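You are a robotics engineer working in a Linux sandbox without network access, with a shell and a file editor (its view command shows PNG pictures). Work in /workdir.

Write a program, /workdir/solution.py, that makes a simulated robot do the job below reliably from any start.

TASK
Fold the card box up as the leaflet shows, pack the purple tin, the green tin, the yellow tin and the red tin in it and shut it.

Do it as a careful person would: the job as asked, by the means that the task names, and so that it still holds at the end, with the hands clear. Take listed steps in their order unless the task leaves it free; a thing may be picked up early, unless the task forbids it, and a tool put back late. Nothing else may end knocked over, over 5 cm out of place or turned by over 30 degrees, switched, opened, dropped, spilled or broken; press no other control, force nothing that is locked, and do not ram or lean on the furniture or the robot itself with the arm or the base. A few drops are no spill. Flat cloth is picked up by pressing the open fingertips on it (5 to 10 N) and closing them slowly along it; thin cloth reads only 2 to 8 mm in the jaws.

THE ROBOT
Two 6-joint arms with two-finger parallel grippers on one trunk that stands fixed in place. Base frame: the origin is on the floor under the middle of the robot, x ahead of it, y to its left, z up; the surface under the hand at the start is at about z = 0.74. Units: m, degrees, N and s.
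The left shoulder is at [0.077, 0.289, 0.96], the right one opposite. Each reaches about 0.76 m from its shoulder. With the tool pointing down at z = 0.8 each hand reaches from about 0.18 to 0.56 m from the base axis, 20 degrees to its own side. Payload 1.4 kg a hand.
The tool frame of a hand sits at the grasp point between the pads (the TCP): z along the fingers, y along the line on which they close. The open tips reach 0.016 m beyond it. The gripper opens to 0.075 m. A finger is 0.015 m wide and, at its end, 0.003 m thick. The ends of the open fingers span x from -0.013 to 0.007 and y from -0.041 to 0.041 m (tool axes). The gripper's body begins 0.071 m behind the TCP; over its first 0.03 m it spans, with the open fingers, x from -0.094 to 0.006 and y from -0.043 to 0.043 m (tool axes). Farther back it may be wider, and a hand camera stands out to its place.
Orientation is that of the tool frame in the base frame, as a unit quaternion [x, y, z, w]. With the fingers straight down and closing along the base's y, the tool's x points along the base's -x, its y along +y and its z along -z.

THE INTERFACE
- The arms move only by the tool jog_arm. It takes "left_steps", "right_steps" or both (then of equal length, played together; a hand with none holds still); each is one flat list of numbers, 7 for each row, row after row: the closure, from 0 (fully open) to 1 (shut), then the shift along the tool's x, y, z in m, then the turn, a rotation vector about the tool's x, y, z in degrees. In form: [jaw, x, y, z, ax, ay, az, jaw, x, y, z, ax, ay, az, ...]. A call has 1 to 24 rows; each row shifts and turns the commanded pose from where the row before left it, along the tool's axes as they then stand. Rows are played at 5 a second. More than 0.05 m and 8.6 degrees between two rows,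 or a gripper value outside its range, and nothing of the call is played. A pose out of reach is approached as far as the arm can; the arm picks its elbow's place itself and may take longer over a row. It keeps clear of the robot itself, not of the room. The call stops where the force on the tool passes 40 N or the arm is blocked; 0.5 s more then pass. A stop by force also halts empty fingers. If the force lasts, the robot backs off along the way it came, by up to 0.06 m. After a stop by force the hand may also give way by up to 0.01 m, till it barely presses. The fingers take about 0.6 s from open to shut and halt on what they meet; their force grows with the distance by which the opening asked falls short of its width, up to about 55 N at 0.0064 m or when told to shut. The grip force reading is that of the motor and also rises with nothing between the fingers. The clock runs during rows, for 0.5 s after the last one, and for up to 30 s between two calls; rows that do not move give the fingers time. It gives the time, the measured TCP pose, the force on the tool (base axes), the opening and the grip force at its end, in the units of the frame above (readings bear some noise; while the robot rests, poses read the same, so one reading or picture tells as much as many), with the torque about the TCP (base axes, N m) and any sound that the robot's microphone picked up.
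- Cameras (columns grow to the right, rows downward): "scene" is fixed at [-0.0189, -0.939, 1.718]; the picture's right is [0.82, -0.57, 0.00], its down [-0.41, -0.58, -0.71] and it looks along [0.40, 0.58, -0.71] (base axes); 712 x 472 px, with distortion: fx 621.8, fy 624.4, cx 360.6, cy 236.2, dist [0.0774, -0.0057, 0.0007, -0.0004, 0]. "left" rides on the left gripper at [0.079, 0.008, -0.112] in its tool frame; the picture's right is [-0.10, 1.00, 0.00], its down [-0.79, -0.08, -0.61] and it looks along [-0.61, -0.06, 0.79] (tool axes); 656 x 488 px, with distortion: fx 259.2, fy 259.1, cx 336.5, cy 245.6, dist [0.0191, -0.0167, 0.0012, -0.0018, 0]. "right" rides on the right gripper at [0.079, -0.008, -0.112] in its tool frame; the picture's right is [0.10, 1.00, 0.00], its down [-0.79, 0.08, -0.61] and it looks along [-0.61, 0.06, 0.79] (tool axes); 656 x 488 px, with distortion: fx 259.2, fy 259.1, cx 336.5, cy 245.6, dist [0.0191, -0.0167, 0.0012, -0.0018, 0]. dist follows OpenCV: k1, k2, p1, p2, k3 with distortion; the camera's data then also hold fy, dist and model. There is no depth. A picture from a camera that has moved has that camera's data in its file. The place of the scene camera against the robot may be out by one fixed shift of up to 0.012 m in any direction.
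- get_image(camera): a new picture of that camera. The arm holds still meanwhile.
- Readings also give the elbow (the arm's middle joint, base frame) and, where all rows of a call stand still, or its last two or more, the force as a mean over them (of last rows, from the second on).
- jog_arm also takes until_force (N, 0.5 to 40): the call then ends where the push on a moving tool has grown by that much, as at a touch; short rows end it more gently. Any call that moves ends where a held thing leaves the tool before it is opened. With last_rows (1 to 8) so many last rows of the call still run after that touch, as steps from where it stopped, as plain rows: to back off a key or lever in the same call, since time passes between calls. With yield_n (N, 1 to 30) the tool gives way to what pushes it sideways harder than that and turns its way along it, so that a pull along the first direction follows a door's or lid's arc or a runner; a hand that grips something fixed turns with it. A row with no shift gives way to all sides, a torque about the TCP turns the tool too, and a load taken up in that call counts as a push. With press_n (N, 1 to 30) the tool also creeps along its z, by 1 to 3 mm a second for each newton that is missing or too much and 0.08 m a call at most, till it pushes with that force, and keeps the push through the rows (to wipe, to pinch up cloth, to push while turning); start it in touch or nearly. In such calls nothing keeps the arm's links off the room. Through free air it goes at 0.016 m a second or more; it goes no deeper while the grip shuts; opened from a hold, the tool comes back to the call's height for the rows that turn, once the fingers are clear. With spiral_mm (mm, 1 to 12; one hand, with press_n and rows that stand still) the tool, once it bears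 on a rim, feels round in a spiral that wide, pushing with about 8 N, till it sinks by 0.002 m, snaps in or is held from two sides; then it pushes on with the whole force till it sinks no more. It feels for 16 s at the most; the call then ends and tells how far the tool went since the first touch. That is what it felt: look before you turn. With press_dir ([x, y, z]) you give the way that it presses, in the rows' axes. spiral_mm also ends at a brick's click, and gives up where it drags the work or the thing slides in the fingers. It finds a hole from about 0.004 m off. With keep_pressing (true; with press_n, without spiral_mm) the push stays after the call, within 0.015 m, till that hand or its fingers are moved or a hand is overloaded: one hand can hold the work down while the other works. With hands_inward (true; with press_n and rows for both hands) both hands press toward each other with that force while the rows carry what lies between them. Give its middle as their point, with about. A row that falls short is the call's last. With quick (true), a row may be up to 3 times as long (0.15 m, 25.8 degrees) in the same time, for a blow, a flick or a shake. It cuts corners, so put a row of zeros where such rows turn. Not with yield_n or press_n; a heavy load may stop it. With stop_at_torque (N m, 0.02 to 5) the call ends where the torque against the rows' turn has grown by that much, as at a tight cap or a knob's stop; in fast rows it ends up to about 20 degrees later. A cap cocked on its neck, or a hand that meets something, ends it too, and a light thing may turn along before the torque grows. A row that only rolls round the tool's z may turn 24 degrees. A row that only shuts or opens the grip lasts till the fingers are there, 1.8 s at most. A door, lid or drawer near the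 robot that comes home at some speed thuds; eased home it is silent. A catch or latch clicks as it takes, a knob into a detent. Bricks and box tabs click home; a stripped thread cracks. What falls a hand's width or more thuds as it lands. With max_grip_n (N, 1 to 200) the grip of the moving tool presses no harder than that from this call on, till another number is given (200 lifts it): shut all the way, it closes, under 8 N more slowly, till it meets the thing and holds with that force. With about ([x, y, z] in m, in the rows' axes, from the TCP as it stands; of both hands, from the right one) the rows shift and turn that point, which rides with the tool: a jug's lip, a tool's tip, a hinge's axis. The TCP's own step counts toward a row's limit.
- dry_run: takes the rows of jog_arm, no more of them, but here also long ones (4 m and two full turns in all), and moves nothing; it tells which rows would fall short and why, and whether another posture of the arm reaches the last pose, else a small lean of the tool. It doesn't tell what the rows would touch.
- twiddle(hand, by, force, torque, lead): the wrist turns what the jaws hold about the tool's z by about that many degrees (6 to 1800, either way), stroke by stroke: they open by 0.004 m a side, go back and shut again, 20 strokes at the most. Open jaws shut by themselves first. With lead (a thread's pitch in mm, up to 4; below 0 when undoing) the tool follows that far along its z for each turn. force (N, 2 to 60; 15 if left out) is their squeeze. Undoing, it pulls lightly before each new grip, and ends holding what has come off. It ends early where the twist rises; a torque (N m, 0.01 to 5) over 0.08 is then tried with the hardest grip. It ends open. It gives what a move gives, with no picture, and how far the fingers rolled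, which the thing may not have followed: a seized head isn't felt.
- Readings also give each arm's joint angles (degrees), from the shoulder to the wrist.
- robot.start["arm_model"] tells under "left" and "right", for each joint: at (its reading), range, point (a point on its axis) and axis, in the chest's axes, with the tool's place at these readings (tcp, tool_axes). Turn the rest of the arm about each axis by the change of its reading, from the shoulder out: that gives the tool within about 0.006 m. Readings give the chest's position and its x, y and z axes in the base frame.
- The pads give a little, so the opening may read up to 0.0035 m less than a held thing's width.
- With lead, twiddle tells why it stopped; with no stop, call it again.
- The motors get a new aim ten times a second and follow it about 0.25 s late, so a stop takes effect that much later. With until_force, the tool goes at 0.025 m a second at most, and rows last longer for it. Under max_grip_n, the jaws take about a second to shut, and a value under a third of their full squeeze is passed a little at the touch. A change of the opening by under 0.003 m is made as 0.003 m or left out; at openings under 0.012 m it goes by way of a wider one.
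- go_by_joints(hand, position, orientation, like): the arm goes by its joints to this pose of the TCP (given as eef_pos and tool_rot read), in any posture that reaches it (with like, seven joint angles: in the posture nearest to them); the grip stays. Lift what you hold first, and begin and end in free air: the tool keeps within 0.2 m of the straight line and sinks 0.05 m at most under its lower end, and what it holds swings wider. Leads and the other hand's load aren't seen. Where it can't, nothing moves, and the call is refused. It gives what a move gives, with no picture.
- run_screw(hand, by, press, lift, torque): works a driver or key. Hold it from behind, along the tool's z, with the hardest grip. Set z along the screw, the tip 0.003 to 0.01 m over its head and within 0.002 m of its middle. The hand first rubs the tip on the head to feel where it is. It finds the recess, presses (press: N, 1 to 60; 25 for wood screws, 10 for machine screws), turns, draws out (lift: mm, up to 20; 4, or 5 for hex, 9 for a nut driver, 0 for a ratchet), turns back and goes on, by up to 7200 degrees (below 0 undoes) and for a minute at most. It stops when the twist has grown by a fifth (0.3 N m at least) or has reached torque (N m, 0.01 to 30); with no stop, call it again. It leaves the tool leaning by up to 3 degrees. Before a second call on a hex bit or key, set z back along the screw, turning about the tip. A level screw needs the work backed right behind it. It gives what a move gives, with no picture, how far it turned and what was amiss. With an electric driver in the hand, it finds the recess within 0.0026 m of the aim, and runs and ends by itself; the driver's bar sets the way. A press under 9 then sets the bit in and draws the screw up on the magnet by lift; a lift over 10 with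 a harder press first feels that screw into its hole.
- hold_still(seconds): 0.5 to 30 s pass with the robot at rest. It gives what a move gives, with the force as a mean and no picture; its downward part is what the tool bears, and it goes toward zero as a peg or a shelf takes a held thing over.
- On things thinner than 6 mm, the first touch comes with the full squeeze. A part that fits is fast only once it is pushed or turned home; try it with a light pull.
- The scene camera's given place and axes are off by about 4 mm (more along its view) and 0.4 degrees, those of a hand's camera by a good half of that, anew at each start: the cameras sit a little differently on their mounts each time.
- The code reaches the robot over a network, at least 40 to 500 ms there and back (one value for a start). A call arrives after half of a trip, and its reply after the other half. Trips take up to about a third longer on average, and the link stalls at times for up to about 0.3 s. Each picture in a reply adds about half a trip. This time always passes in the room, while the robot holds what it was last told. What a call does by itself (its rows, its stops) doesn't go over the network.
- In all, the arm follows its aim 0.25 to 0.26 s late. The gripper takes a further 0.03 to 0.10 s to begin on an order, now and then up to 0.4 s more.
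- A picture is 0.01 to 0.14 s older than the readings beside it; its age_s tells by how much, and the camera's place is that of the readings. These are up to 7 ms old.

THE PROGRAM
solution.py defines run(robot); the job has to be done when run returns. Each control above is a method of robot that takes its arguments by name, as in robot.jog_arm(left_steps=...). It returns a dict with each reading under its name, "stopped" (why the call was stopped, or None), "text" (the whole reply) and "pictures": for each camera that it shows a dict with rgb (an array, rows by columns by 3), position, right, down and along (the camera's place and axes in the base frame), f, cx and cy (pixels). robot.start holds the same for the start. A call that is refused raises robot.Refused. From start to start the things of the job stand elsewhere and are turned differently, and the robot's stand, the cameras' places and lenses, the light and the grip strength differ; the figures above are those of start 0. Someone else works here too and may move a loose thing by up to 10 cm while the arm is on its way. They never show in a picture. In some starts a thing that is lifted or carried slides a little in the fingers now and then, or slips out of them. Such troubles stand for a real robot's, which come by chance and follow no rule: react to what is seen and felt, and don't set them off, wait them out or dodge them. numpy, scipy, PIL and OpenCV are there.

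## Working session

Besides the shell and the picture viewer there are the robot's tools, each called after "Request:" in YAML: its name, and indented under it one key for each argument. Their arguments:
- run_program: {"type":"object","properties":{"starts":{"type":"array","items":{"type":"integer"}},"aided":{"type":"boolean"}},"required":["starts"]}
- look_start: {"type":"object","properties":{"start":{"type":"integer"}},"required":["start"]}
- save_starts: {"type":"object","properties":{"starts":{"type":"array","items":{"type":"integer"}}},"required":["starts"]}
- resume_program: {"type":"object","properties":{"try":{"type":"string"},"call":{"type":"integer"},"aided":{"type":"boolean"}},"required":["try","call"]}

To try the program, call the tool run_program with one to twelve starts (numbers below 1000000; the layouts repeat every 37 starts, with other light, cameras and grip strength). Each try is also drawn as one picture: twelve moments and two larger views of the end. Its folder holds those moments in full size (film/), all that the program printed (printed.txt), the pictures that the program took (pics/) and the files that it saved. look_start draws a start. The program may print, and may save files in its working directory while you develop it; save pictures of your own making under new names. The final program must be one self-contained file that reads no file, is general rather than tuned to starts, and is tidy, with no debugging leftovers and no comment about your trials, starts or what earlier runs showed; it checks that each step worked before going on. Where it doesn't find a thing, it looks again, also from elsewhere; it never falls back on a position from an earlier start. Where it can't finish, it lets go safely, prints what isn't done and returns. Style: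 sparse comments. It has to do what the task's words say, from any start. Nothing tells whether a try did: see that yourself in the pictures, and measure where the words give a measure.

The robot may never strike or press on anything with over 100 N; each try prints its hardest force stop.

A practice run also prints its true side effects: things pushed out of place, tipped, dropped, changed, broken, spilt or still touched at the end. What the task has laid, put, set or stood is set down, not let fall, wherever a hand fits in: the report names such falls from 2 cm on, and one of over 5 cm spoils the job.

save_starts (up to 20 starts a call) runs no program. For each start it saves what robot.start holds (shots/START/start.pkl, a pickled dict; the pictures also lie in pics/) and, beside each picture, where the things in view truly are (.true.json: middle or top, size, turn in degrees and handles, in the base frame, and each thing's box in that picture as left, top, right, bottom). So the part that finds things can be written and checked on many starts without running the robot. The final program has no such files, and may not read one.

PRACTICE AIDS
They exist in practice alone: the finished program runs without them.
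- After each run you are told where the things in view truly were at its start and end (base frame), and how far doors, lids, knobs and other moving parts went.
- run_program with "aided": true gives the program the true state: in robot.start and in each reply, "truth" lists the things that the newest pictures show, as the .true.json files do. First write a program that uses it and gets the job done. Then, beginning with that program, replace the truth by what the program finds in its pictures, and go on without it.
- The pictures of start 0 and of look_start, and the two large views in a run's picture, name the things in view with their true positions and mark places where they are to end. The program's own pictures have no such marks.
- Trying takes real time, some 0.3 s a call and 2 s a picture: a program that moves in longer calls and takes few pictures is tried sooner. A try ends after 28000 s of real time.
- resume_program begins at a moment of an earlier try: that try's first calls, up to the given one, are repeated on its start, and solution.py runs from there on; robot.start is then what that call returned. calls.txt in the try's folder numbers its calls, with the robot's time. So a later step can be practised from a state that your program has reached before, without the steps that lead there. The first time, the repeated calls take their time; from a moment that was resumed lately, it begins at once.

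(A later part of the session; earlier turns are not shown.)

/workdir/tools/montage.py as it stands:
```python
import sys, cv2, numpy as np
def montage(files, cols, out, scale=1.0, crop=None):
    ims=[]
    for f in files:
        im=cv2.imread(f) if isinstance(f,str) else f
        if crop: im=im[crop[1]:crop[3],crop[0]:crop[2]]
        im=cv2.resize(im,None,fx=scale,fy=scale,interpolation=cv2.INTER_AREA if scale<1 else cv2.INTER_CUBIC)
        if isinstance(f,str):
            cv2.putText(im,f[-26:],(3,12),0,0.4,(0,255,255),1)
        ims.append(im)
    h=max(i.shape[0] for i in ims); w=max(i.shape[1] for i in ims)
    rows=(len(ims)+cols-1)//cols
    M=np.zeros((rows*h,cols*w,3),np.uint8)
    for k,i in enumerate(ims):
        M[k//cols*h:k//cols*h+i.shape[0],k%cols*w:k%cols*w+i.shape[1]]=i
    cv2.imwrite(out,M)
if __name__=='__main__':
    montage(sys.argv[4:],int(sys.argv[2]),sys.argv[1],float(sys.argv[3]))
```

View /workdir/tmp/m.png

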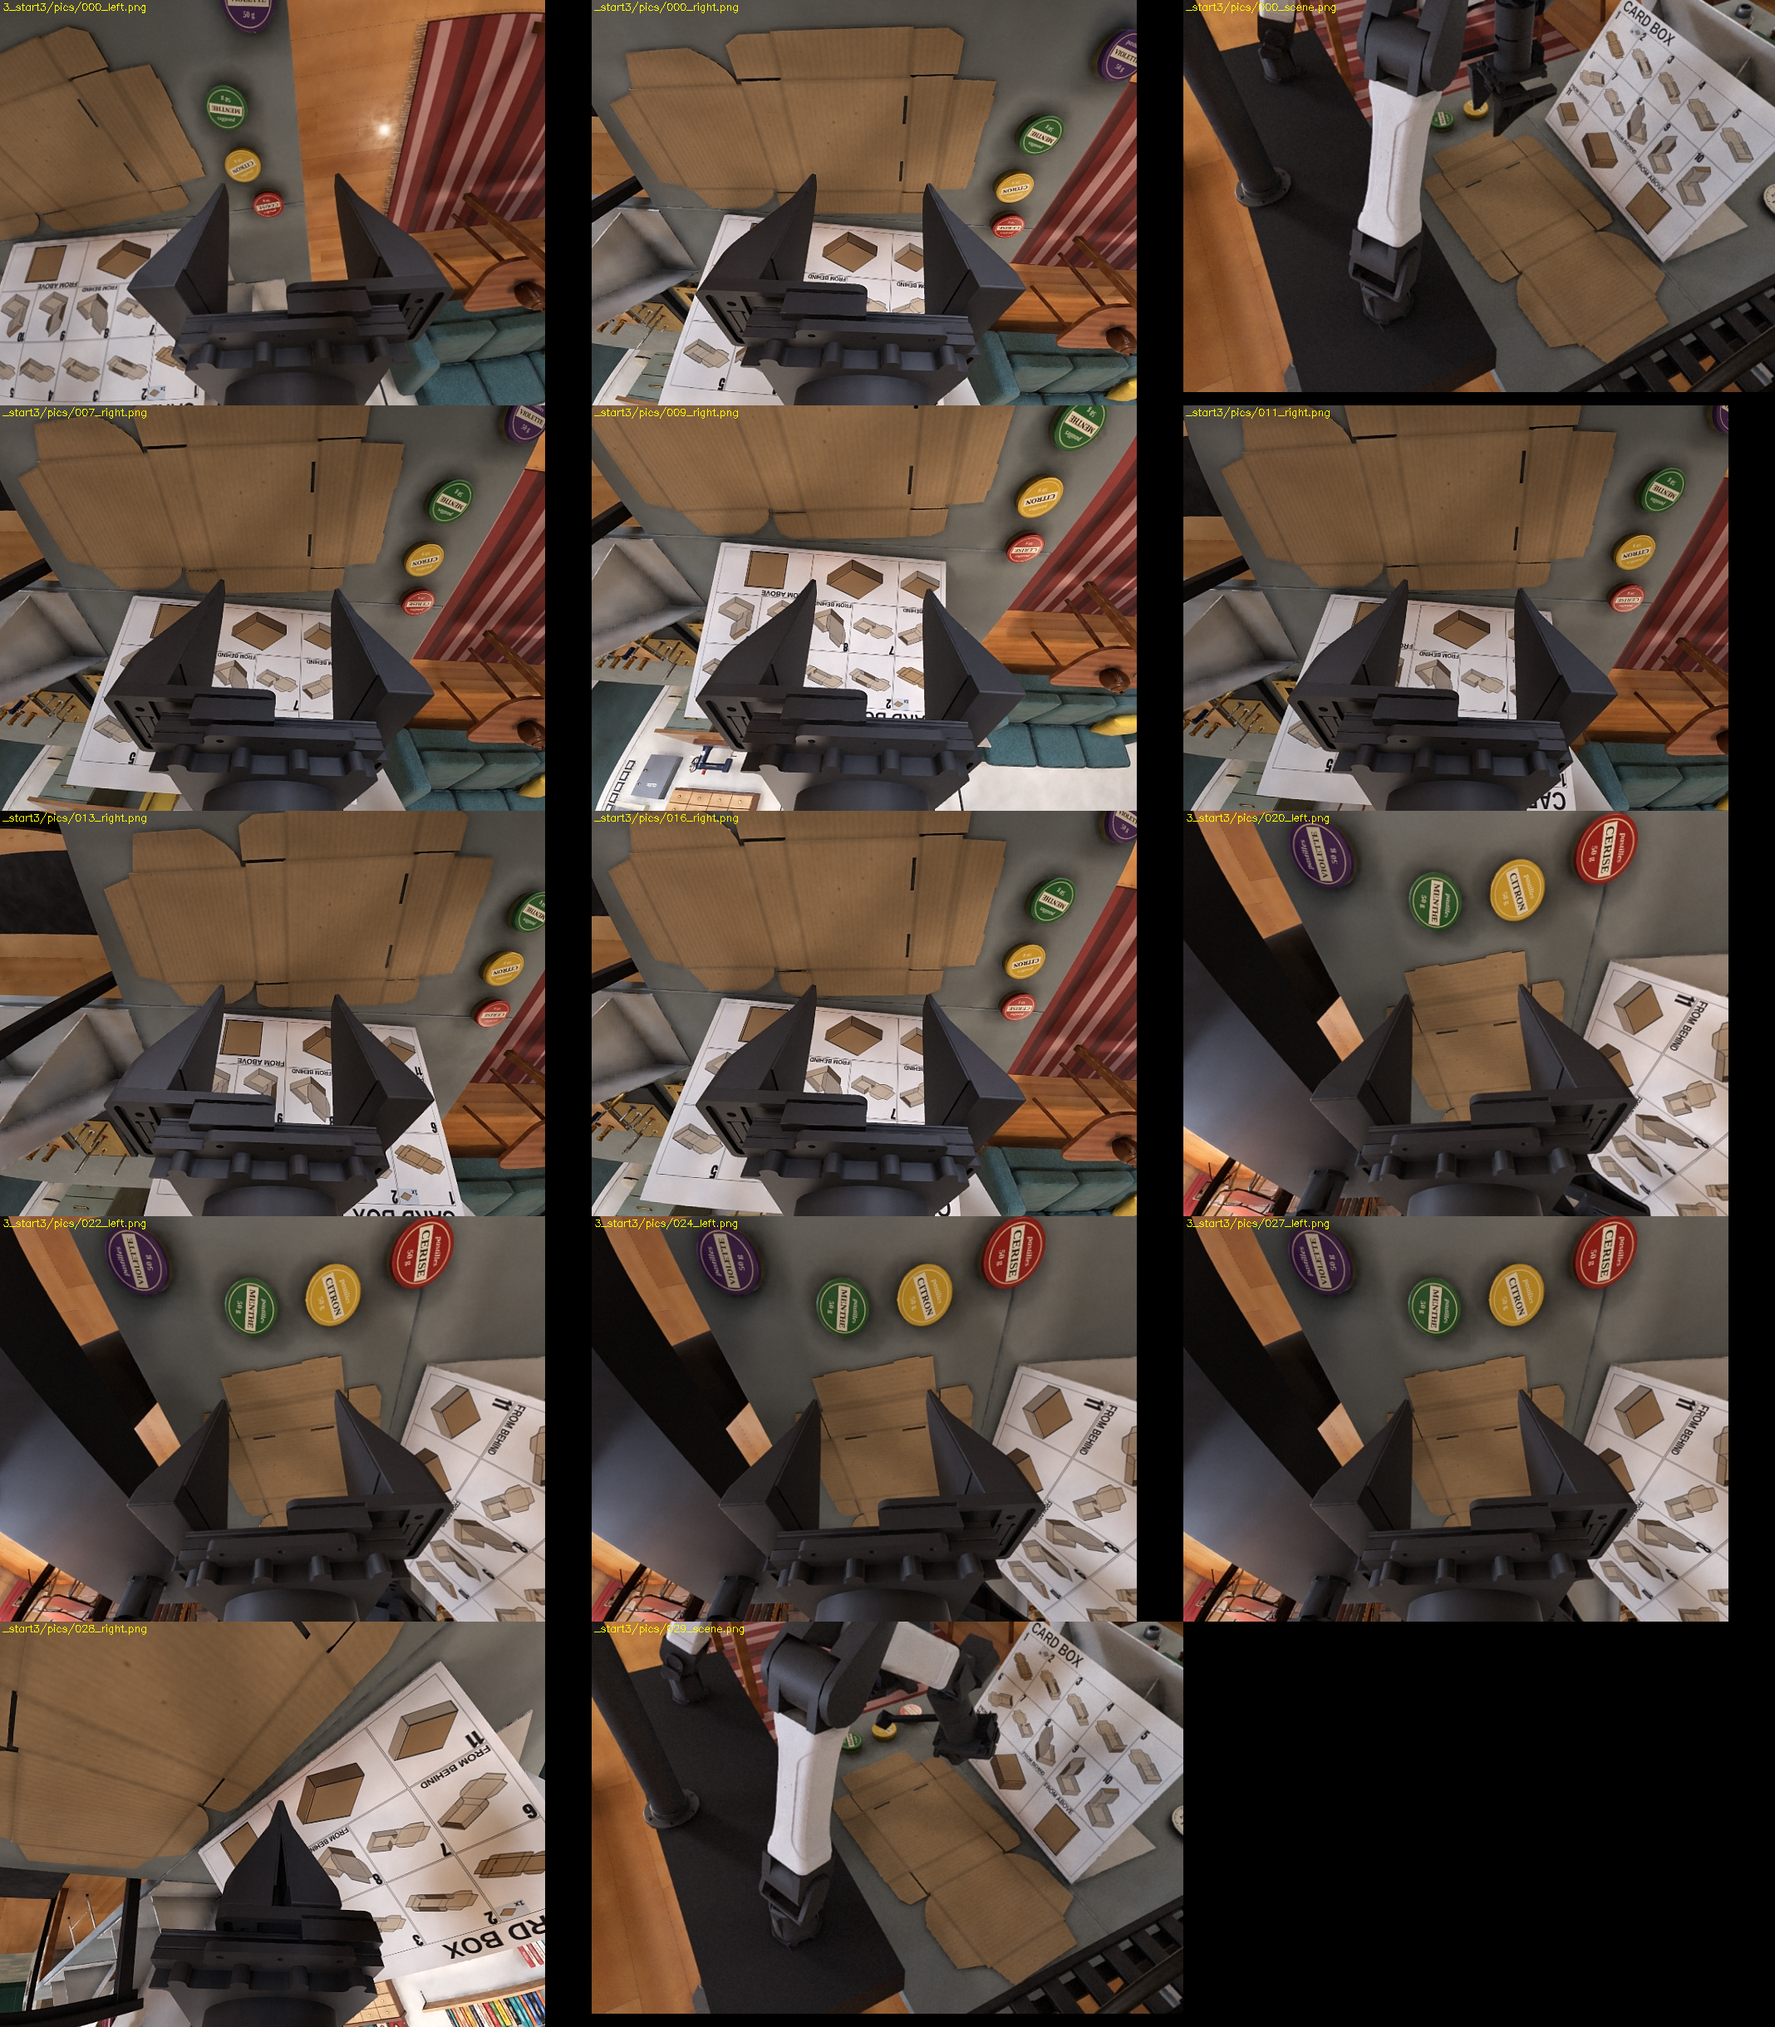

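```bash
cd /workdir; cat > tools/dev.py <<'E'
import json, numpy as np, cv2, pickle
from scipy.spatial.transform import Rotation as Rot
def loadpic(path):
    p=json.load(open(path.replace('.png','.json')))
    p={k:(np.array(v) if isinstance(v,list) else v) for k,v in p.items()}
    p['rgb']=cv2.imread(path)[:,:,::-1].copy()
    return p
def truth(s):
    T={}
    for c in ('scene','left','right'):
        for t in json.load(open(f'/workdir/shots/{s%37}/pics/000_{c}.true.json'))['things']: T[t['name']]=t
    return T
def boxpose(T):
    b=T['card box']; c=np.array(b['centre']); a=np.radians(b['yaw']-180)
    num=0;den=0
    for n,m in (('card box inner wall',(0,169.5)),('card box back wall',(0,-112.3)),('card box lid',(0,-219.4)),('card box right front ear',(-112.1,112.2)),('card box right back ear',(-112.1,-112.2)),('card box front wall',(0,112.3)),('card box right side',(-112.2,0)),('card box left side',(112.2,0))):
        if n in T:
            d=(np.array(T[n]['centre'])-c)[:2]*1000
            num+=m[0]*d[1]-m[1]*d[0]; den+=m[0]*d[0]+m[1]*d[1]
    a=np.arctan2(num,den)
    return c,a
def K(p): return np.array([[p['f'],0,p['cx']],[0,p['fy'],p['cy']],[0,0,1.]])
def proj(p,P,R=None,t=None):
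    R=np.array([p['right'],p['down'],p['along']]) if R is None else R
    t=p['position'] if t is None else t
    X=(np.asarray(P,float).reshape(-1,3)-t)@R.T
    return cv2.projectPoints(X,np.zeros(3),np.zeros(3),K(p),np.array(p['dist'],float))[0][:,0]
E
python3 - <<'E'
import sys; sys.path.insert(0,'/workdir/tools')
from dev import *
p=loadpic('/workdir/runs/003_start3/pics/000_right.png')
cv2.imwrite('/workdir/tmp/a.png',cv2.resize(p['rgb'][:280,:520,::-1],None,fx=3.5,fy=3.5,interpolation=cv2.INTER_CUBIC))
E
```

```text
(no output)
```

View /workdir/tmp/a.png

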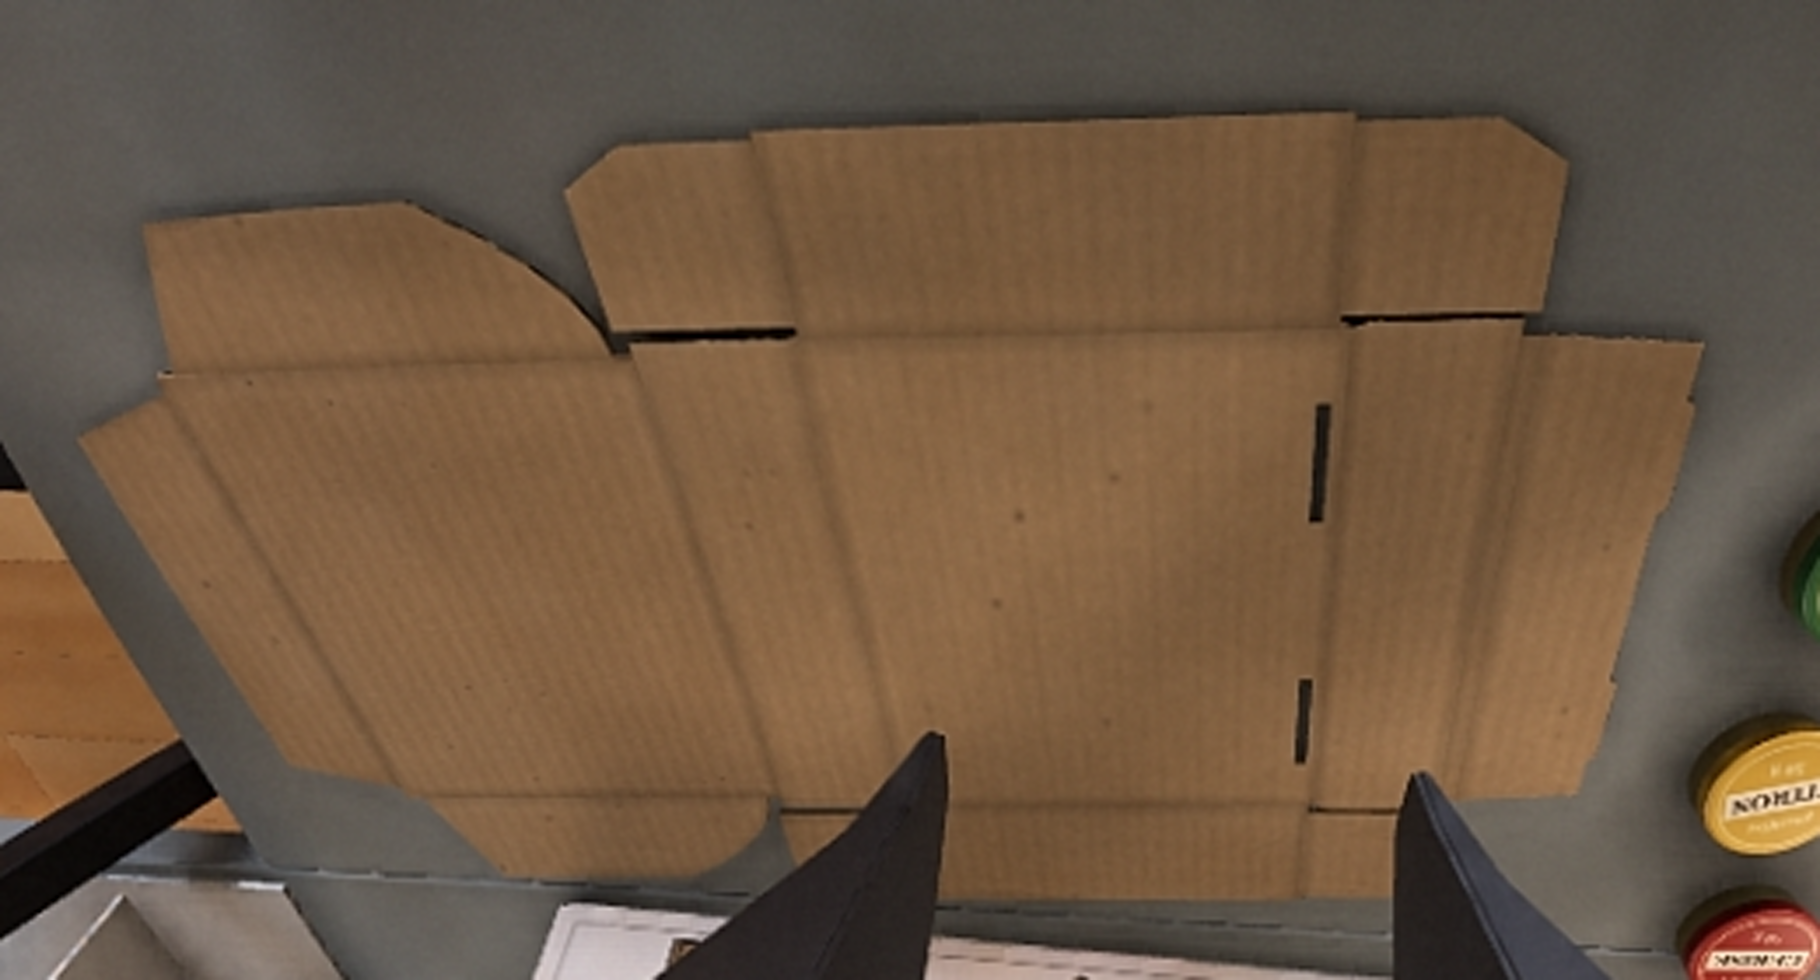

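```bash
cd /workdir; python3 - <<'E'
import sys; sys.path.insert(0,'/workdir/tools')
from dev import *
p=loadpic('/workdir/runs/003_start3/pics/000_right.png')
c,a=boxpose(truth(3)); Rz=Rot.from_euler('z',a).as_matrix()
pts={(-86.5,-86.5):(792,339),(-86.5,86.5):(1352,326),(86.5,86.5):(1313,801),(-81.7,-137.7):(636,355),(-81.7,-301.2):(160,379),(81.7,-301.2):(405,797),(81.7,-137.7):(772,797),(-137.8,83.2):(1355,113),(-137.8,-83.2):(750,132)}
O=np.array([[*k,2] for k in pts])/1000@Rz.T+c
I=(np.array(list(pts.values()))+0.5)/3.5-0.5
ok,rv,tv=cv2.solvePnP(O,I,K(p),p['dist'].astype(float))
R=cv2.Rodrigues(rv)[0]; t=-R.T@tv[:,0]
R0=np.array([p['right'],p['down'],p['along']])
print((proj(p,O,R,t)-I).round(1)); print('dpos',(t-p['position'])*1000,'drot',Rot.from_matrix(R.T@R0).as_rotvec(degrees=True))
s=3
Y,X=np.meshgrid(np.arange(-360*s,210*s)/s,np.arange(-150*s,150*s)/s)
P=np.stack([X,Y,0*X+2],-1).reshape(-1,3)/1000@Rz.T+c
uv=proj(p,P,R,t).reshape(*X.shape,2).astype(np.float32)
im=cv2.remap(p['rgb'][:,:,::-1].copy(),uv[...,0],uv[...,1],cv2.INTER_CUBIC)
for y in range(-350,210,50): cv2.line(im,((y+360)*s,0),((y+360)*s,12),(0,255,255)); cv2.putText(im,str(y),((y+360)*s,25),0,.4,(0,255,255))
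for x in range(-150,150,50): cv2.line(im,(0,(x+150)*s),(12,(x+150)*s),(0,255,255)); cv2.putText(im,str(x),(15,(x+150)*s),0,.4,(0,255,255))
cv2.imwrite('tmp/a.png',im)
E
```

```text
[[-0.3 -0.3]
 [-0.9  0.4]
 [-0.2  1.4]
 [ 0.   1.1]
 [-0.6 -0.6]
 [-0.2  0. ]
 [ 2.5 -0.2]
 [-0.7 -0.5]
 [ 0.8 -0.9]]
dpos [7.856027   4.05458271 1.34737227] drot [-2.38503388  1.99572729 -3.26513973]
```

View /workdir/tmp/a.png

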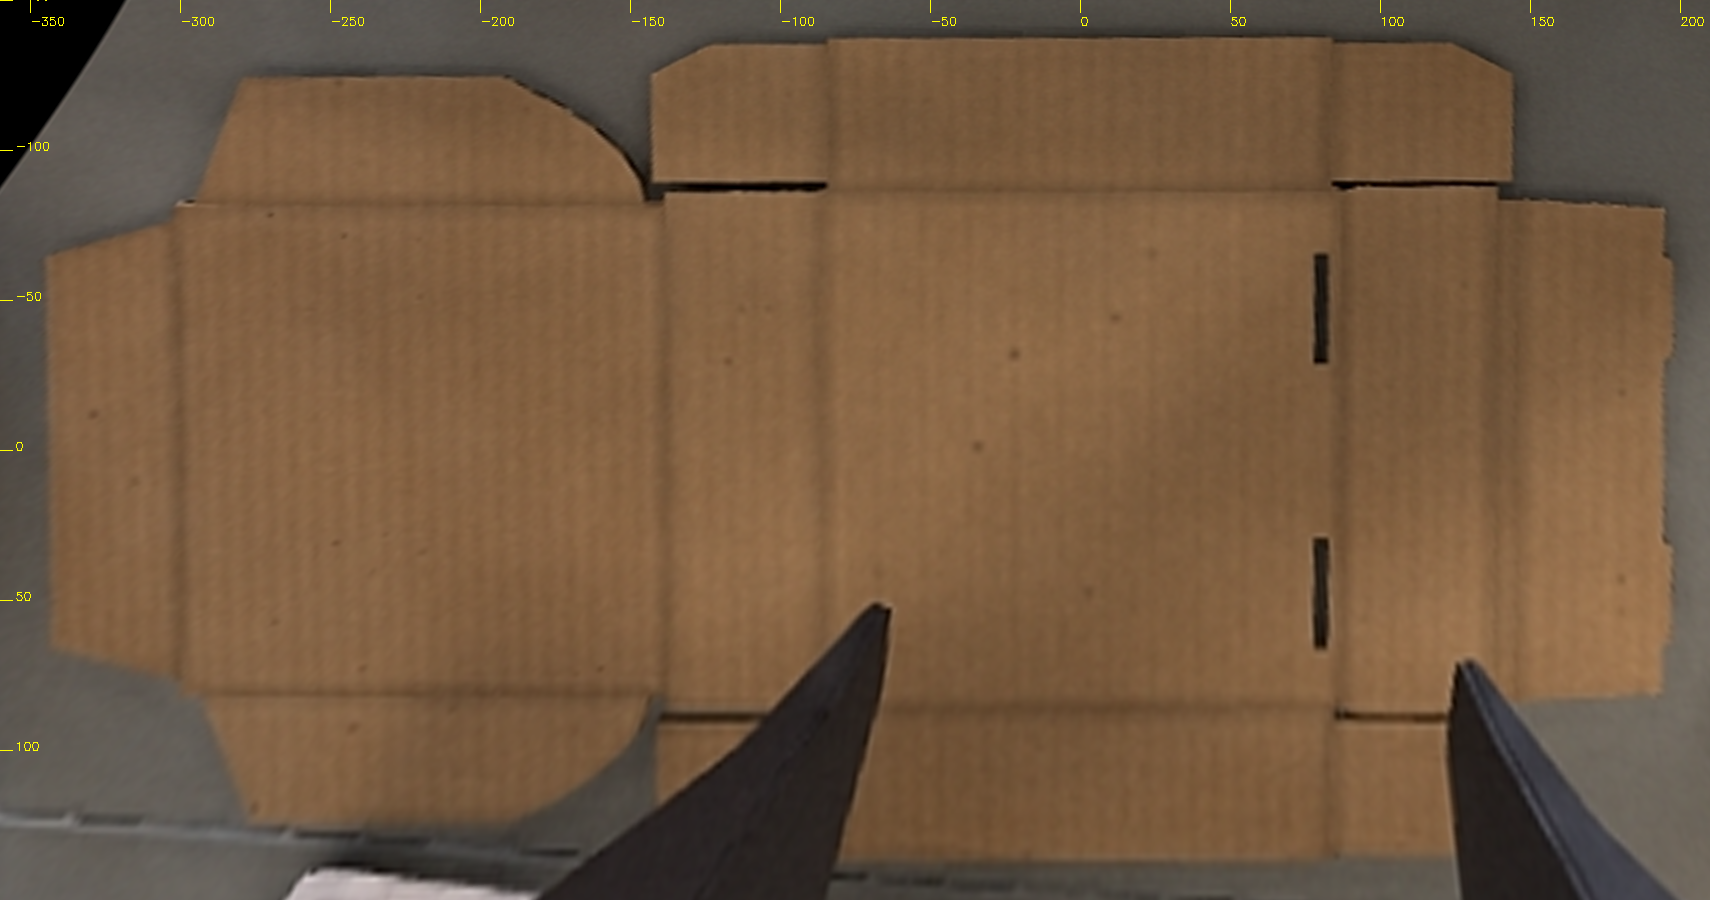

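View /workdir/runs/003_start3/film.png

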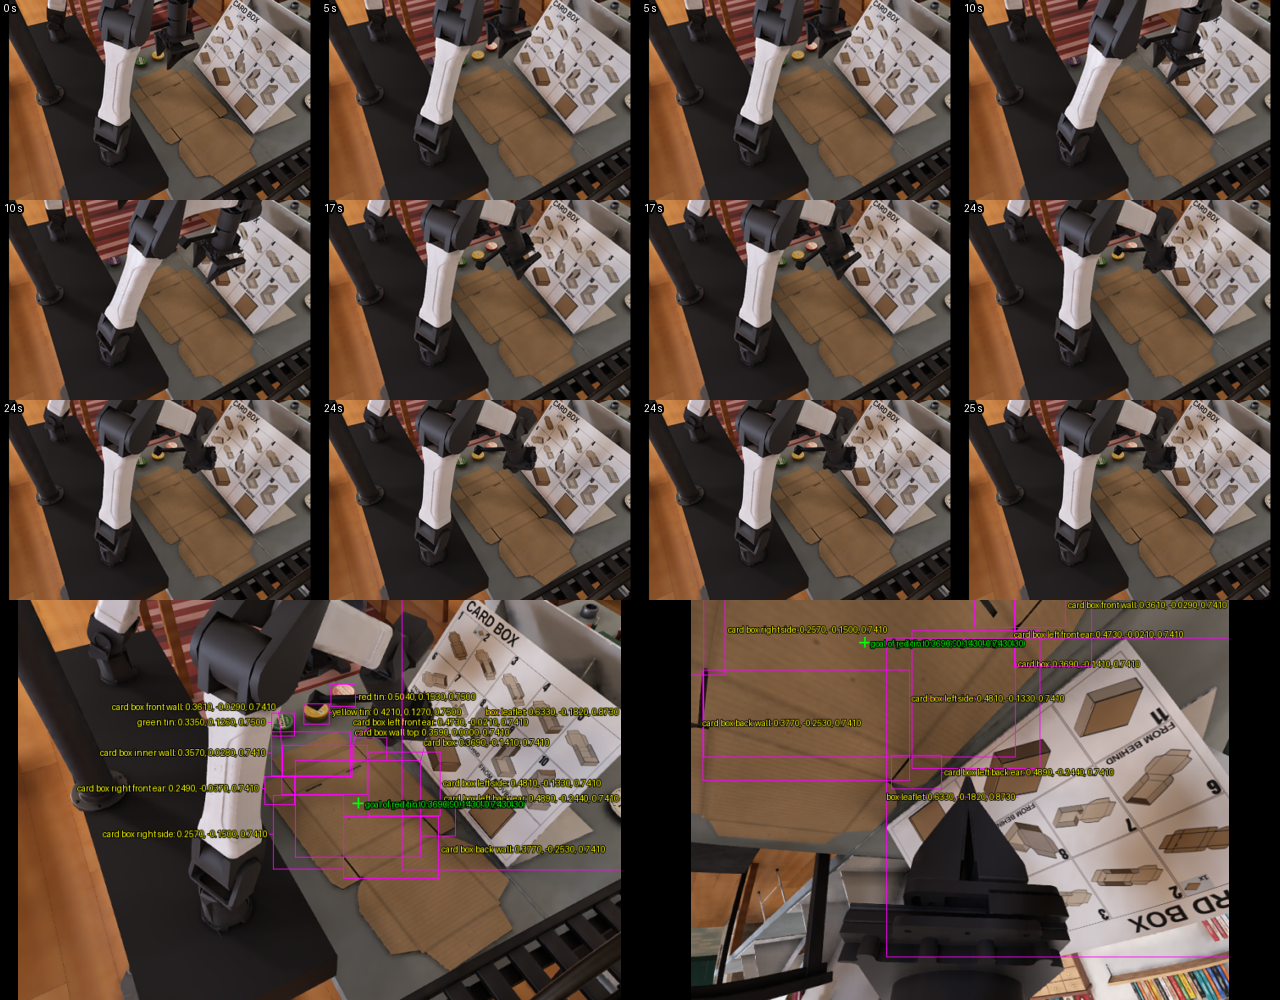

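```bash
cd /workdir
python3 - <<'E'
import pickle,numpy as np
for s in (0,5,13):
    m=pickle.load(open(f'/workdir/shots/{s}/start.pkl','rb'))['arm_model']
    for h in ('left','right'):
        a=m[h]; P=np.array(a['point']); A=np.array(a['axis']); q=np.array(a['at'],float)
        from scipy.spatial.transform import Rotation as Rot
        T=np.eye(4);T[:3,:3]=np.array(a['tool_axes']).T;T[:3,3]=a['tcp']
        P=P.copy();A=A.copy()
        for i in range(6,-1,-1):
            if i==2: continue
            z=90 if i in(1,5) else 0
            R=Rot.from_rotvec(A[i]*np.radians(z-q[i])).as_matrix()
            for j in range(i+1,7): P[j]=R@(P[j]-P[i])+P[i]; A[j]=R@A[j]
            T[:3,3]=R@(T[:3,3]-P[i])+P[i]; T[:3,:3]=R@T[:3,:3]
        if s==0: print(h,'\n',np.c_[P,A].round(4),'\n',T[:3].round(4))
        else: print(T[:3,3].round(4))
E
```

```text
left 
 [[ 6.000e-02  3.000e-01 -4.090e-02  0.000e+00  0.000e+00 -1.000e+00]
 [ 8.000e-02  3.000e-01  0.000e+00  1.000e-04  1.000e+00  0.000e+00]
 [ 8.000e-02  3.000e-01  0.000e+00  0.000e+00  0.000e+00  0.000e+00]
 [ 3.440e-01  2.999e-01 -0.000e+00  1.000e-04  1.000e+00  0.000e+00]
 [ 5.889e-01  3.000e-01  5.990e-02  1.000e-04  1.000e+00  0.000e+00]
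 [ 6.630e-01  3.000e-01  9.940e-02  0.000e+00 -0.000e+00  1.000e+00]
 [ 6.982e-01  3.000e-01  5.990e-02 -1.000e+00  0.000e+00  0.000e+00]] 
 [[-0.000e+00 -1.000e-04  1.000e+00  8.292e-01]
 [-0.000e+00  1.000e+00 -0.000e+00  2.999e-01]
 [-1.000e+00 -0.000e+00 -0.000e+00  1.600e-02]]
right 
 [[ 6.000e-02 -3.000e-01 -4.090e-02  0.000e+00  0.000e+00  1.000e+00]
 [ 8.000e-02 -3.000e-01  0.000e+00  1.000e-04  1.000e+00  0.000e+00]
 [ 8.000e-02 -3.000e-01  0.000e+00  0.000e+00  0.000e+00  0.000e+00]
 [ 3.440e-01 -3.000e-01  1.000e-04  1.000e-04  1.000e+00 -0.000e+00]
 [ 5.890e-01 -3.000e-01  6.020e-02  1.000e-04  1.000e+00 -0.000e+00]
 [ 6.630e-01 -3.001e-01  9.970e-02  0.000e+00 -0.000e+00 -1.000e+00]
 [ 6.983e-01 -3.000e-01  6.020e-02  1.000e+00 -2.000e-04  0.000e+00]] 
 [[ 0.000e+00  1.000e-04  1.000e+00  8.293e-01]
 [-1.000e-04  1.000e+00 -2.000e-04 -3.001e-01]
 [-1.000e+00 -0.000e+00  0.000e+00  1.620e-02]]
[0.8293 0.3001 0.016 ]
[ 0.8294 -0.3001  0.016 ]
[0.8292 0.3001 0.0159]
[ 0.8293 -0.3     0.0161]
```

```bash
cd /workdir; python3 tools/montage.py tmp/m.png 2 1.3 $(for i in 12 24 26 13; do echo shots/$i/pics/000_scene.png; done); grep -l leaflet shots/*/pics/*.true.json | head; python3 - <<'E'
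import json,glob
for f in glob.glob('/workdir/shots/*/pics/*.true.json'):
    for t in json.load(open(f))['things']:
        if 'leaflet' in t['name']: print(f,t)
E
```

```text
shots/12/pics/000_left.true.json
shots/12/pics/000_right.true.json
shots/12/pics/000_scene.true.json
/workdir/shots/12/pics/000_scene.true.json {'name': 'box leaflet', 'centre': [0.58, -0.073, 0.873], 'size': [0.42, 0.193, 0.265], 'yaw': -93.0, 'tilt': 0, 'foot_top_z': [0.74, 1.005], 'box': [124, 90, 369, 360]}
/workdir/shots/12/pics/000_right.true.json {'name': 'box leaflet', 'centre': [0.58, -0.073, 0.873], 'size': [0.42, 0.193, 0.265], 'yaw': -93.0, 'tilt': 0, 'foot_top_z': [0.74, 1.005], 'box': [88, 237, 445, 529]}
/workdir/shots/12/pics/000_left.true.json {'name': 'box leaflet', 'centre': [0.58, -0.073, 0.873], 'size': [0.42, 0.193, 0.265], 'yaw': -93.0, 'tilt': 0, 'foot_top_z': [0.74, 1.005], 'box': [9, 243, 327, 459]}
```

View /workdir/tmp/m.png

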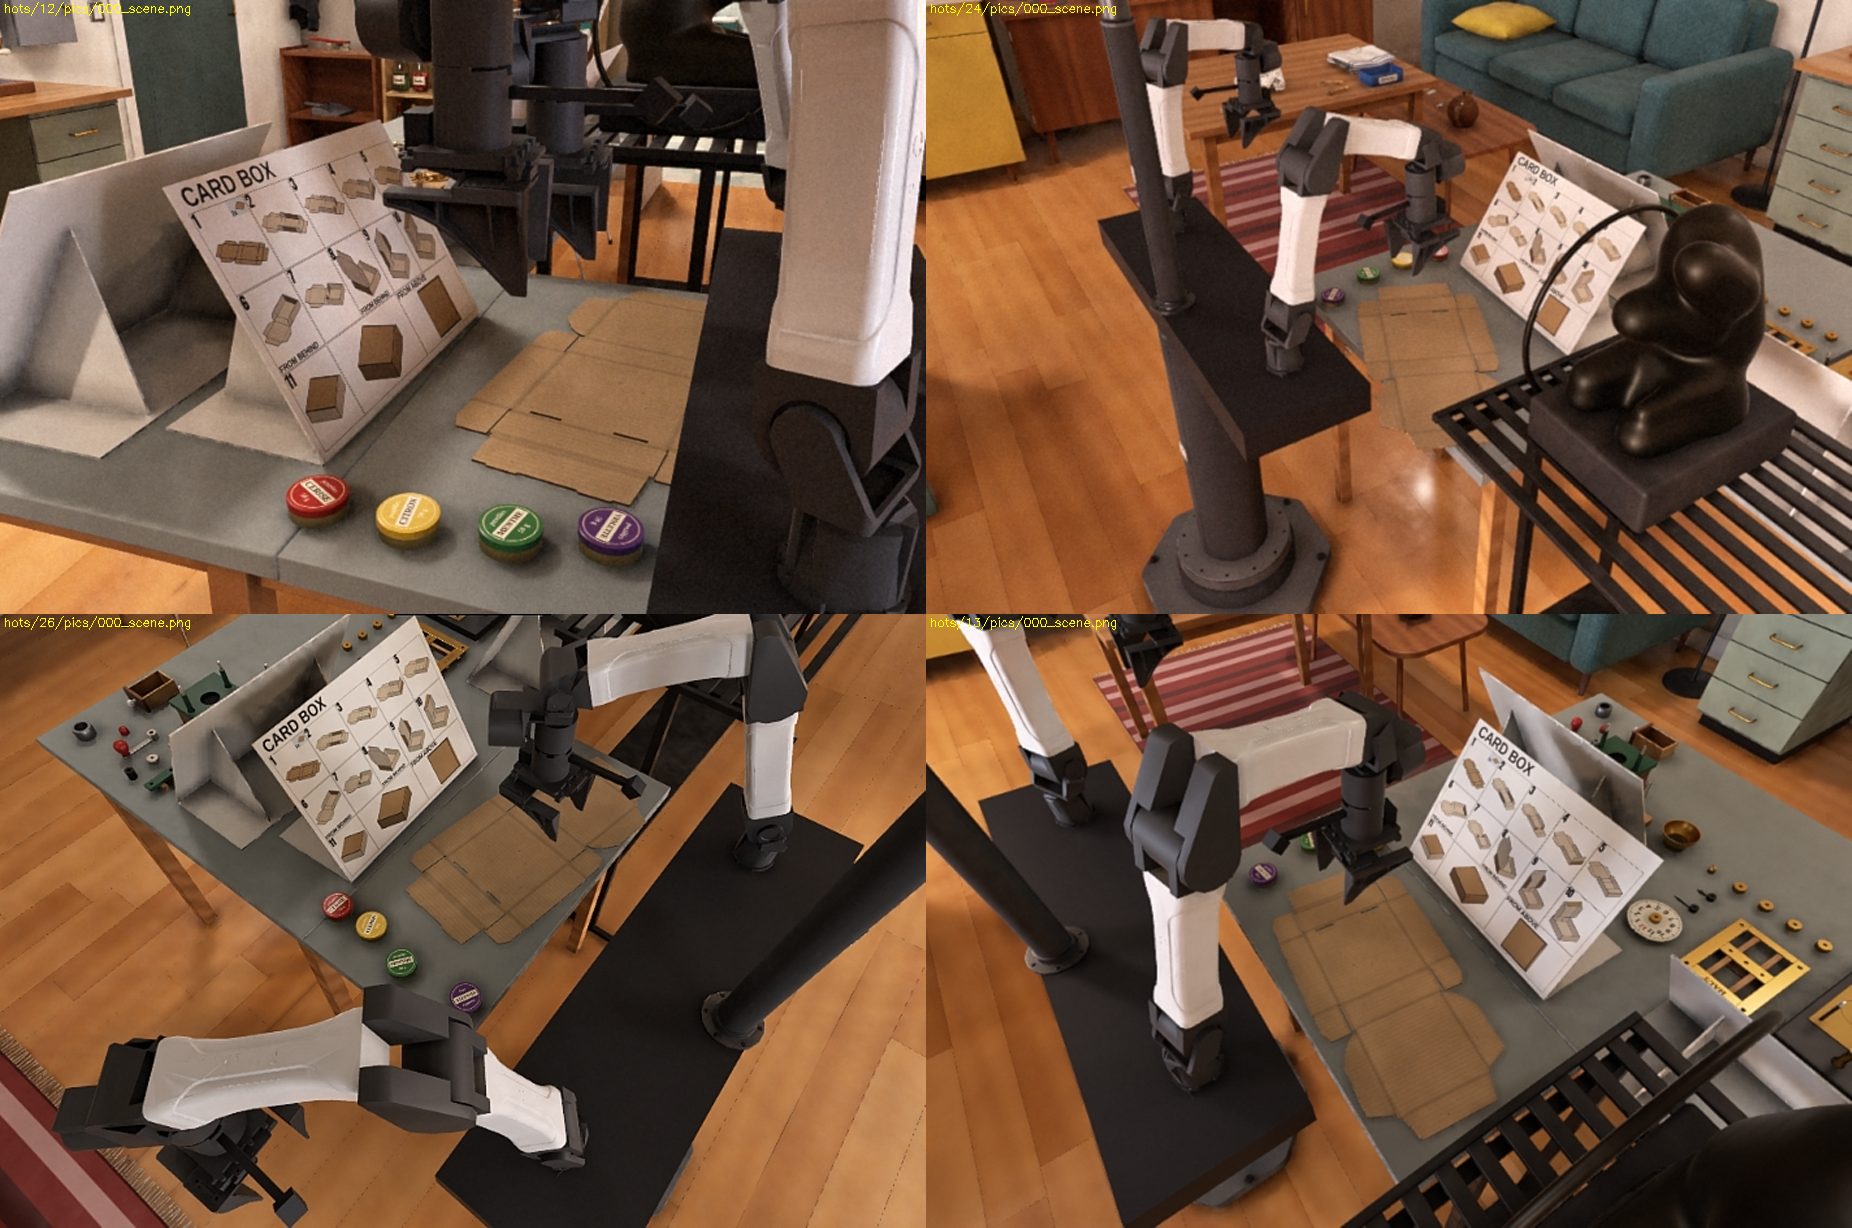

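```bash
cd /workdir
cat > src/kin.py <<'E'
import numpy as np
from scipy.spatial.transform import Rotation as Rot

HANDS = ('left', 'right')
SIDE = {'left': 1.0, 'right': -1.0}
TABLE = 0.740
UPPER, FORE, FORE_BEND, WRIST = 0.264, np.hypot(0.245, 0.060), np.arctan2(0.060, 0.245), 0.074
HAND_OFFSET = np.array([0.0439, 0.0, 0.1663])
TOOL_AT_ZERO = np.array([[0.0, 0, 1], [0, 1, 0], [-1, 0, 0]])


def rx(a):
    c, s = np.cos(a), np.sin(a)
    return np.array([[1, 0, 0], [0, c, -s], [0, s, c]])


def ry(a):
    c, s = np.cos(a), np.sin(a)
    return np.array([[c, 0, s], [0, 1, 0], [-s, 0, c]])


def rz(a):
    c, s = np.cos(a), np.sin(a)
    return np.array([[c, -s, 0], [s, c, 0], [0, 0, 1]])


def frame(R=np.eye(3), p=(0, 0, 0)):
    T = np.eye(4)
    T[:3, :3], T[:3, 3] = R, p
    return T


def inv(T):
    return frame(T[:3, :3].T, -T[:3, :3].T @ T[:3, 3])


def apply(T, P):
    return np.asarray(P, float) @ T[:3, :3].T + T[:3, 3]


def rotvec(R):
    return Rot.from_matrix(R).as_rotvec()


def rotmat(v):
    return Rot.from_rotvec(v).as_matrix()


def chain(hand, q):
    """Tool pose, and a point and the axis of each joint. Angles are in the right arm's sense."""
    base = np.array([0.06, 0.3 * SIDE[hand], 0.96])
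    R1 = rz(q[0])
    shoulder = base + R1 @ [0.02, 0, 0]
    elbow = shoulder + R1 @ ry(q[1]) @ [0, 0, UPPER]
    wrist = elbow + R1 @ ry(q[1] + q[2] - FORE_BEND) @ [0, 0, FORE]
    R4 = R1 @ ry(q[1] + q[2] + q[3] - np.pi / 2)
    hub = wrist + R4[:, 0] * WRIST
    R5 = R4 @ rz(-q[4])
    R = R5 @ rx(q[5]) @ TOOL_AT_ZERO
    points = np.array([base, shoulder, elbow, wrist, hub, hub])
    axes = np.array([R1[:, 2], R1[:, 1], R1[:, 1], R1[:, 1], -R4[:, 2], R5[:, 0]])
    return frame(R, hub + R @ HAND_OFFSET), points, axes


def fk(hand, q):
    return chain(hand, q)[0]


def jacobian(hand, q):
    T, points, axes = chain(hand, q)
    return np.vstack([np.cross(axes, T[:3, 3] - points).T, axes.T])


def ik(hand, T):
    """Joint angles for a tool pose, and how far (m) the wrist is within full stretch."""
    hub = T[:3, 3] - T[:3, :3] @ HAND_OFFSET - [0.06, 0.3 * SIDE[hand], 0.96]
    yaw = np.arctan2(hub[1], hub[0])
    M = rz(-yaw) @ T[:3, :3] @ TOOL_AT_ZERO.T
    pitch = np.arctan2(-M[2, 0], M[0, 0])
    swing = -np.arcsin(np.clip(M[1, 0], -1, 1))
    N = rz(swing) @ ry(-pitch) @ M
    r = np.hypot(hub[0], hub[1]) - 0.02 - WRIST * np.cos(pitch)
    z = hub[2] + WRIST * np.sin(pitch)
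    d = np.hypot(r, z)
    bend = np.arccos(np.clip((d * d - UPPER ** 2 - FORE ** 2) / (2 * UPPER * FORE), -1, 1))
    lift = np.arctan2(r, z) - np.arctan2(FORE * np.sin(bend), UPPER + FORE * np.cos(bend))
    elbow = bend + FORE_BEND
    q = np.array([yaw, lift, elbow, pitch + np.pi / 2 - lift - elbow, swing, np.arctan2(N[2, 1], N[1, 1])])
    return q, UPPER + FORE - d


def joints_of(reply, hand):
    a = np.radians(reply[hand + '_joint angles'])
    m = -SIDE[hand]
    return np.array([m * a[0], a[1], a[3], a[4], m * (a[5] - np.pi / 2), m * a[6]])


def pose_of(reply, hand):
    return frame(Rot.from_quat(reply[hand + '_tool_rot']).as_matrix(), reply[hand + '_eef_pos'])
E
python3 - <<'E'
import sys,pickle; sys.path.insert(0,'/workdir/src')
from kin import *
for s in (0,5,13):
    r=pickle.load(open(f'/workdir/shots/{s}/start.pkl','rb'))
    for h in HANDS:
        q=joints_of(r,h); T=pose_of(r,h); F=fk(h,q)
        print(((F-T)[:3,3]*1000).round(1),np.degrees(rotvec(F[:3,:3]@T[:3,:3].T)).round(2),np.degrees(ik(h,T)[0]-q).round(2))
        p=r['pictures'][h]; C=frame(np.array([p['right'],p['down'],p['along']]).T,p['position'])
        print((inv(T)@C)[:3].round(4).tolist())
E
```

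```text
[0.3 0.4 0.1] [-0.03  0.02 -0.04] [-0.09 -0.02  0.04 -0.02 -0.04 -0.13]
[[-0.0977, -0.788, -0.6079, 0.0789], [0.9952, -0.0763, -0.0609, 0.0083], [0.0015, -0.6109, 0.7917, -0.1126]]
[0.5 0.2 0.2] [0.07 0.04 0.03] [ 0.02 -0.13  0.22 -0.11  0.08  0.05]
[[0.0986, -0.7878, -0.608, 0.0786], [0.9951, 0.0778, 0.0607, -0.0082], [-0.0005, -0.6111, 0.7916, -0.1123]]
[-0.1  0.3 -0. ] [-0.09 -0.05 -0.04] [-0.07  0.1  -0.14  0.11 -0.07 -0.11]
[[-0.0974, -0.7864, -0.6101, 0.0804], [0.9952, -0.0755, -0.0614, 0.0081], [0.0023, -0.6131, 0.7899, -0.1123]]
[-0.1  0.2  0. ] [0.06 0.01 0.14] [-0.03 -0.01  0.01  0.02  0.06  0.11]
[[0.0987, -0.7873, -0.6088, 0.0807], [0.9952, 0.078, 0.0605, -0.0079], [-0.0002, -0.6116, 0.7911, -0.112]]
[ 0.1 -0.1  0.2] [-0.07 -0.02  0.04] [-0.02 -0.04  0.1  -0.08 -0.07  0.02]
[[-0.0975, -0.7869, -0.6092, 0.0791], [0.9953, -0.0763, -0.0606, 0.0077], [0.0012, -0.6122, 0.7906, -0.1127]]
[ 0.6  0.3 -0.1] [-0.05  0.05  0.07] [-0.05 -0.21  0.22 -0.08 -0.04  0.02]
[[0.0988, -0.7881, -0.6076, 0.0794], [0.9951, 0.079, 0.0594, -0.0085], [0.0012, -0.6105, 0.792, -0.1122]]
```

```bash
cd /workdir; cat > src/explib.py <<'E'
import pickle
DOWN = np.array([[-1.0, 0, 0], [0, 1, 0], [0, 0, -1]])
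TIP = np.array([-0.003, 0, 0.016])
rad = np.radians
def ori(roll=0, tilt=0, toward=0):
    """roll about vertical; tip leans by tilt toward heading"""
    return rz(rad(toward)) @ ry(-rad(tilt)) @ rz(rad(roll - toward)) @ DOWN
def at(p, R, pt=TIP):
    return frame(R, np.array(p, float) - R @ pt)
class X:
    def __init__(s, robot):
        s.robot = robot; s.r = robot.start; s.log = []
        s.cmd = {h: pose_of(s.r, h) for h in HANDS}
        s.jaw = {h: 0.0 for h in HANDS}
    def rows(s, h, Ts, jaw):
        out = []; A = s.cmd[h]
        for B in Ts:
            D = inv(A) @ B
            out += [jaw, *D[:3, 3], *np.degrees(rotvec(D[:3, :3]))]; A = B
        return [float(x) for x in out]
    def line(s, A, B, v=0.03, w=8):
        d = rotvec(A[:3, :3].T @ B[:3, :3])
        n = max(1, int(np.ceil(max(np.linalg.norm((B - A)[:3, 3]) / v, np.degrees(np.linalg.norm(d)) / w))))
        return [frame(A[:3, :3] @ rotmat(d * i / n), A[:3, 3] + (B - A)[:3, 3] * i / n) for i in range(1, n + 1)]
    def play(s, h, Ts, jaw=None, tag='', **kw):
        if jaw is not None: s.jaw[h] = jaw
        for i in range(0, len(Ts), 24):
            part = Ts[i:i + 24]
            r = s.robot.jog_arm(**{h + '_steps': s.rows(h, part, s.jaw[h])}, **kw)
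            s.cmd[h] = part[-1]; s.r = r
            s.log.append((tag, h, part, {k: v for k, v in r.items() if k not in ('pictures', 'truth')}))
            if r['stopped'] or 'short' in r['text']:
                print('STOP', tag, r['stopped'], [l for l in r['text'].split('\n') if 'short' in l]); s.cmd[h] = pose_of(r, h); break
        return r
    def go(s, h, T, jaw=None, v=0.03, tag='', **kw):
        return s.play(h, s.line(s.cmd[h], T, v), jaw, tag, **kw)
    def pic(s, cam, tag=''):
        r = s.robot.get_image(camera=cam)
        s.log.append((tag, cam, r['pictures'][cam], {k: v for k, v in s.r.items() if k not in ('pictures', 'truth')}, r.get('truth')))
        return r
    def save(s): pickle.dump(s.log, open('log.pkl', 'wb'))
E
cat > tmp/e1.py <<'E'
def run(robot):
    x=X(robot); rng=np.random.default_rng(1)
    park={'left':at([0.3,0.33,0.97],DOWN),'right':at([0.3,-0.33,0.97],DOWN)}
    for h in HANDS:
        o='left' if h=='right' else 'right'
        x.go(o,park[o])
        n=0
        while n<22:
            roll=rng.uniform(-100,100); z=rng.uniform(0.79,0.95)
            R=ori(roll,rng.uniform(0,35),rng.uniform(-90,20) if h=='left' else rng.uniform(-20,100))
            T=at([rng.uniform(0.33,0.42),rng.uniform(-0.12,0.05) if h=='left' else rng.uniform(-0.2,0.0),z],R)
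            ok=True
            for B in x.line(x.cmd[h],T):
                q,m=ik(h,B)
                if m<0.003 or abs(q[3])>rad(84) or abs(q[4])>rad(80) or abs(q[5])>rad(112): ok=False
            if not ok: continue
            n+=1
            x.go(h,T,tag='rand',v=rng.choice([0.01,0.03]))
            x.play(h,[T]*2,tag='still')
            x.pic(h)
        x.go(h,at([0.37,-0.03,0.9],DOWN),tag='rand')
        for roll,tilt in((0,0),):
            R=ori(roll,tilt)
            x.go(h,at([0.37,-0.03,0.77],R),1,tag='rand')
            x.pic(h)
            for z in list(np.arange(0.76,0.715,-0.005))+list(np.arange(0.725,0.761,0.005)):
                r=x.go(h,at([0.37,-0.03,z],R),tag='press')
                if z<0.7201 or abs(z-0.735)<1e-4: x.pic(h)
                print(h,round(z,3),((apply(pose_of(r,h),TIP)-[0.37,-0.03,0.743])*1000).round(1),r[h+'_wrist_force'])
            x.go(h,at([0.37,-0.03,0.9],R),0)
    x.save()
E
cat src/kin.py src/explib.py tmp/e1.py > solution.py
```

```text
(no output)
```

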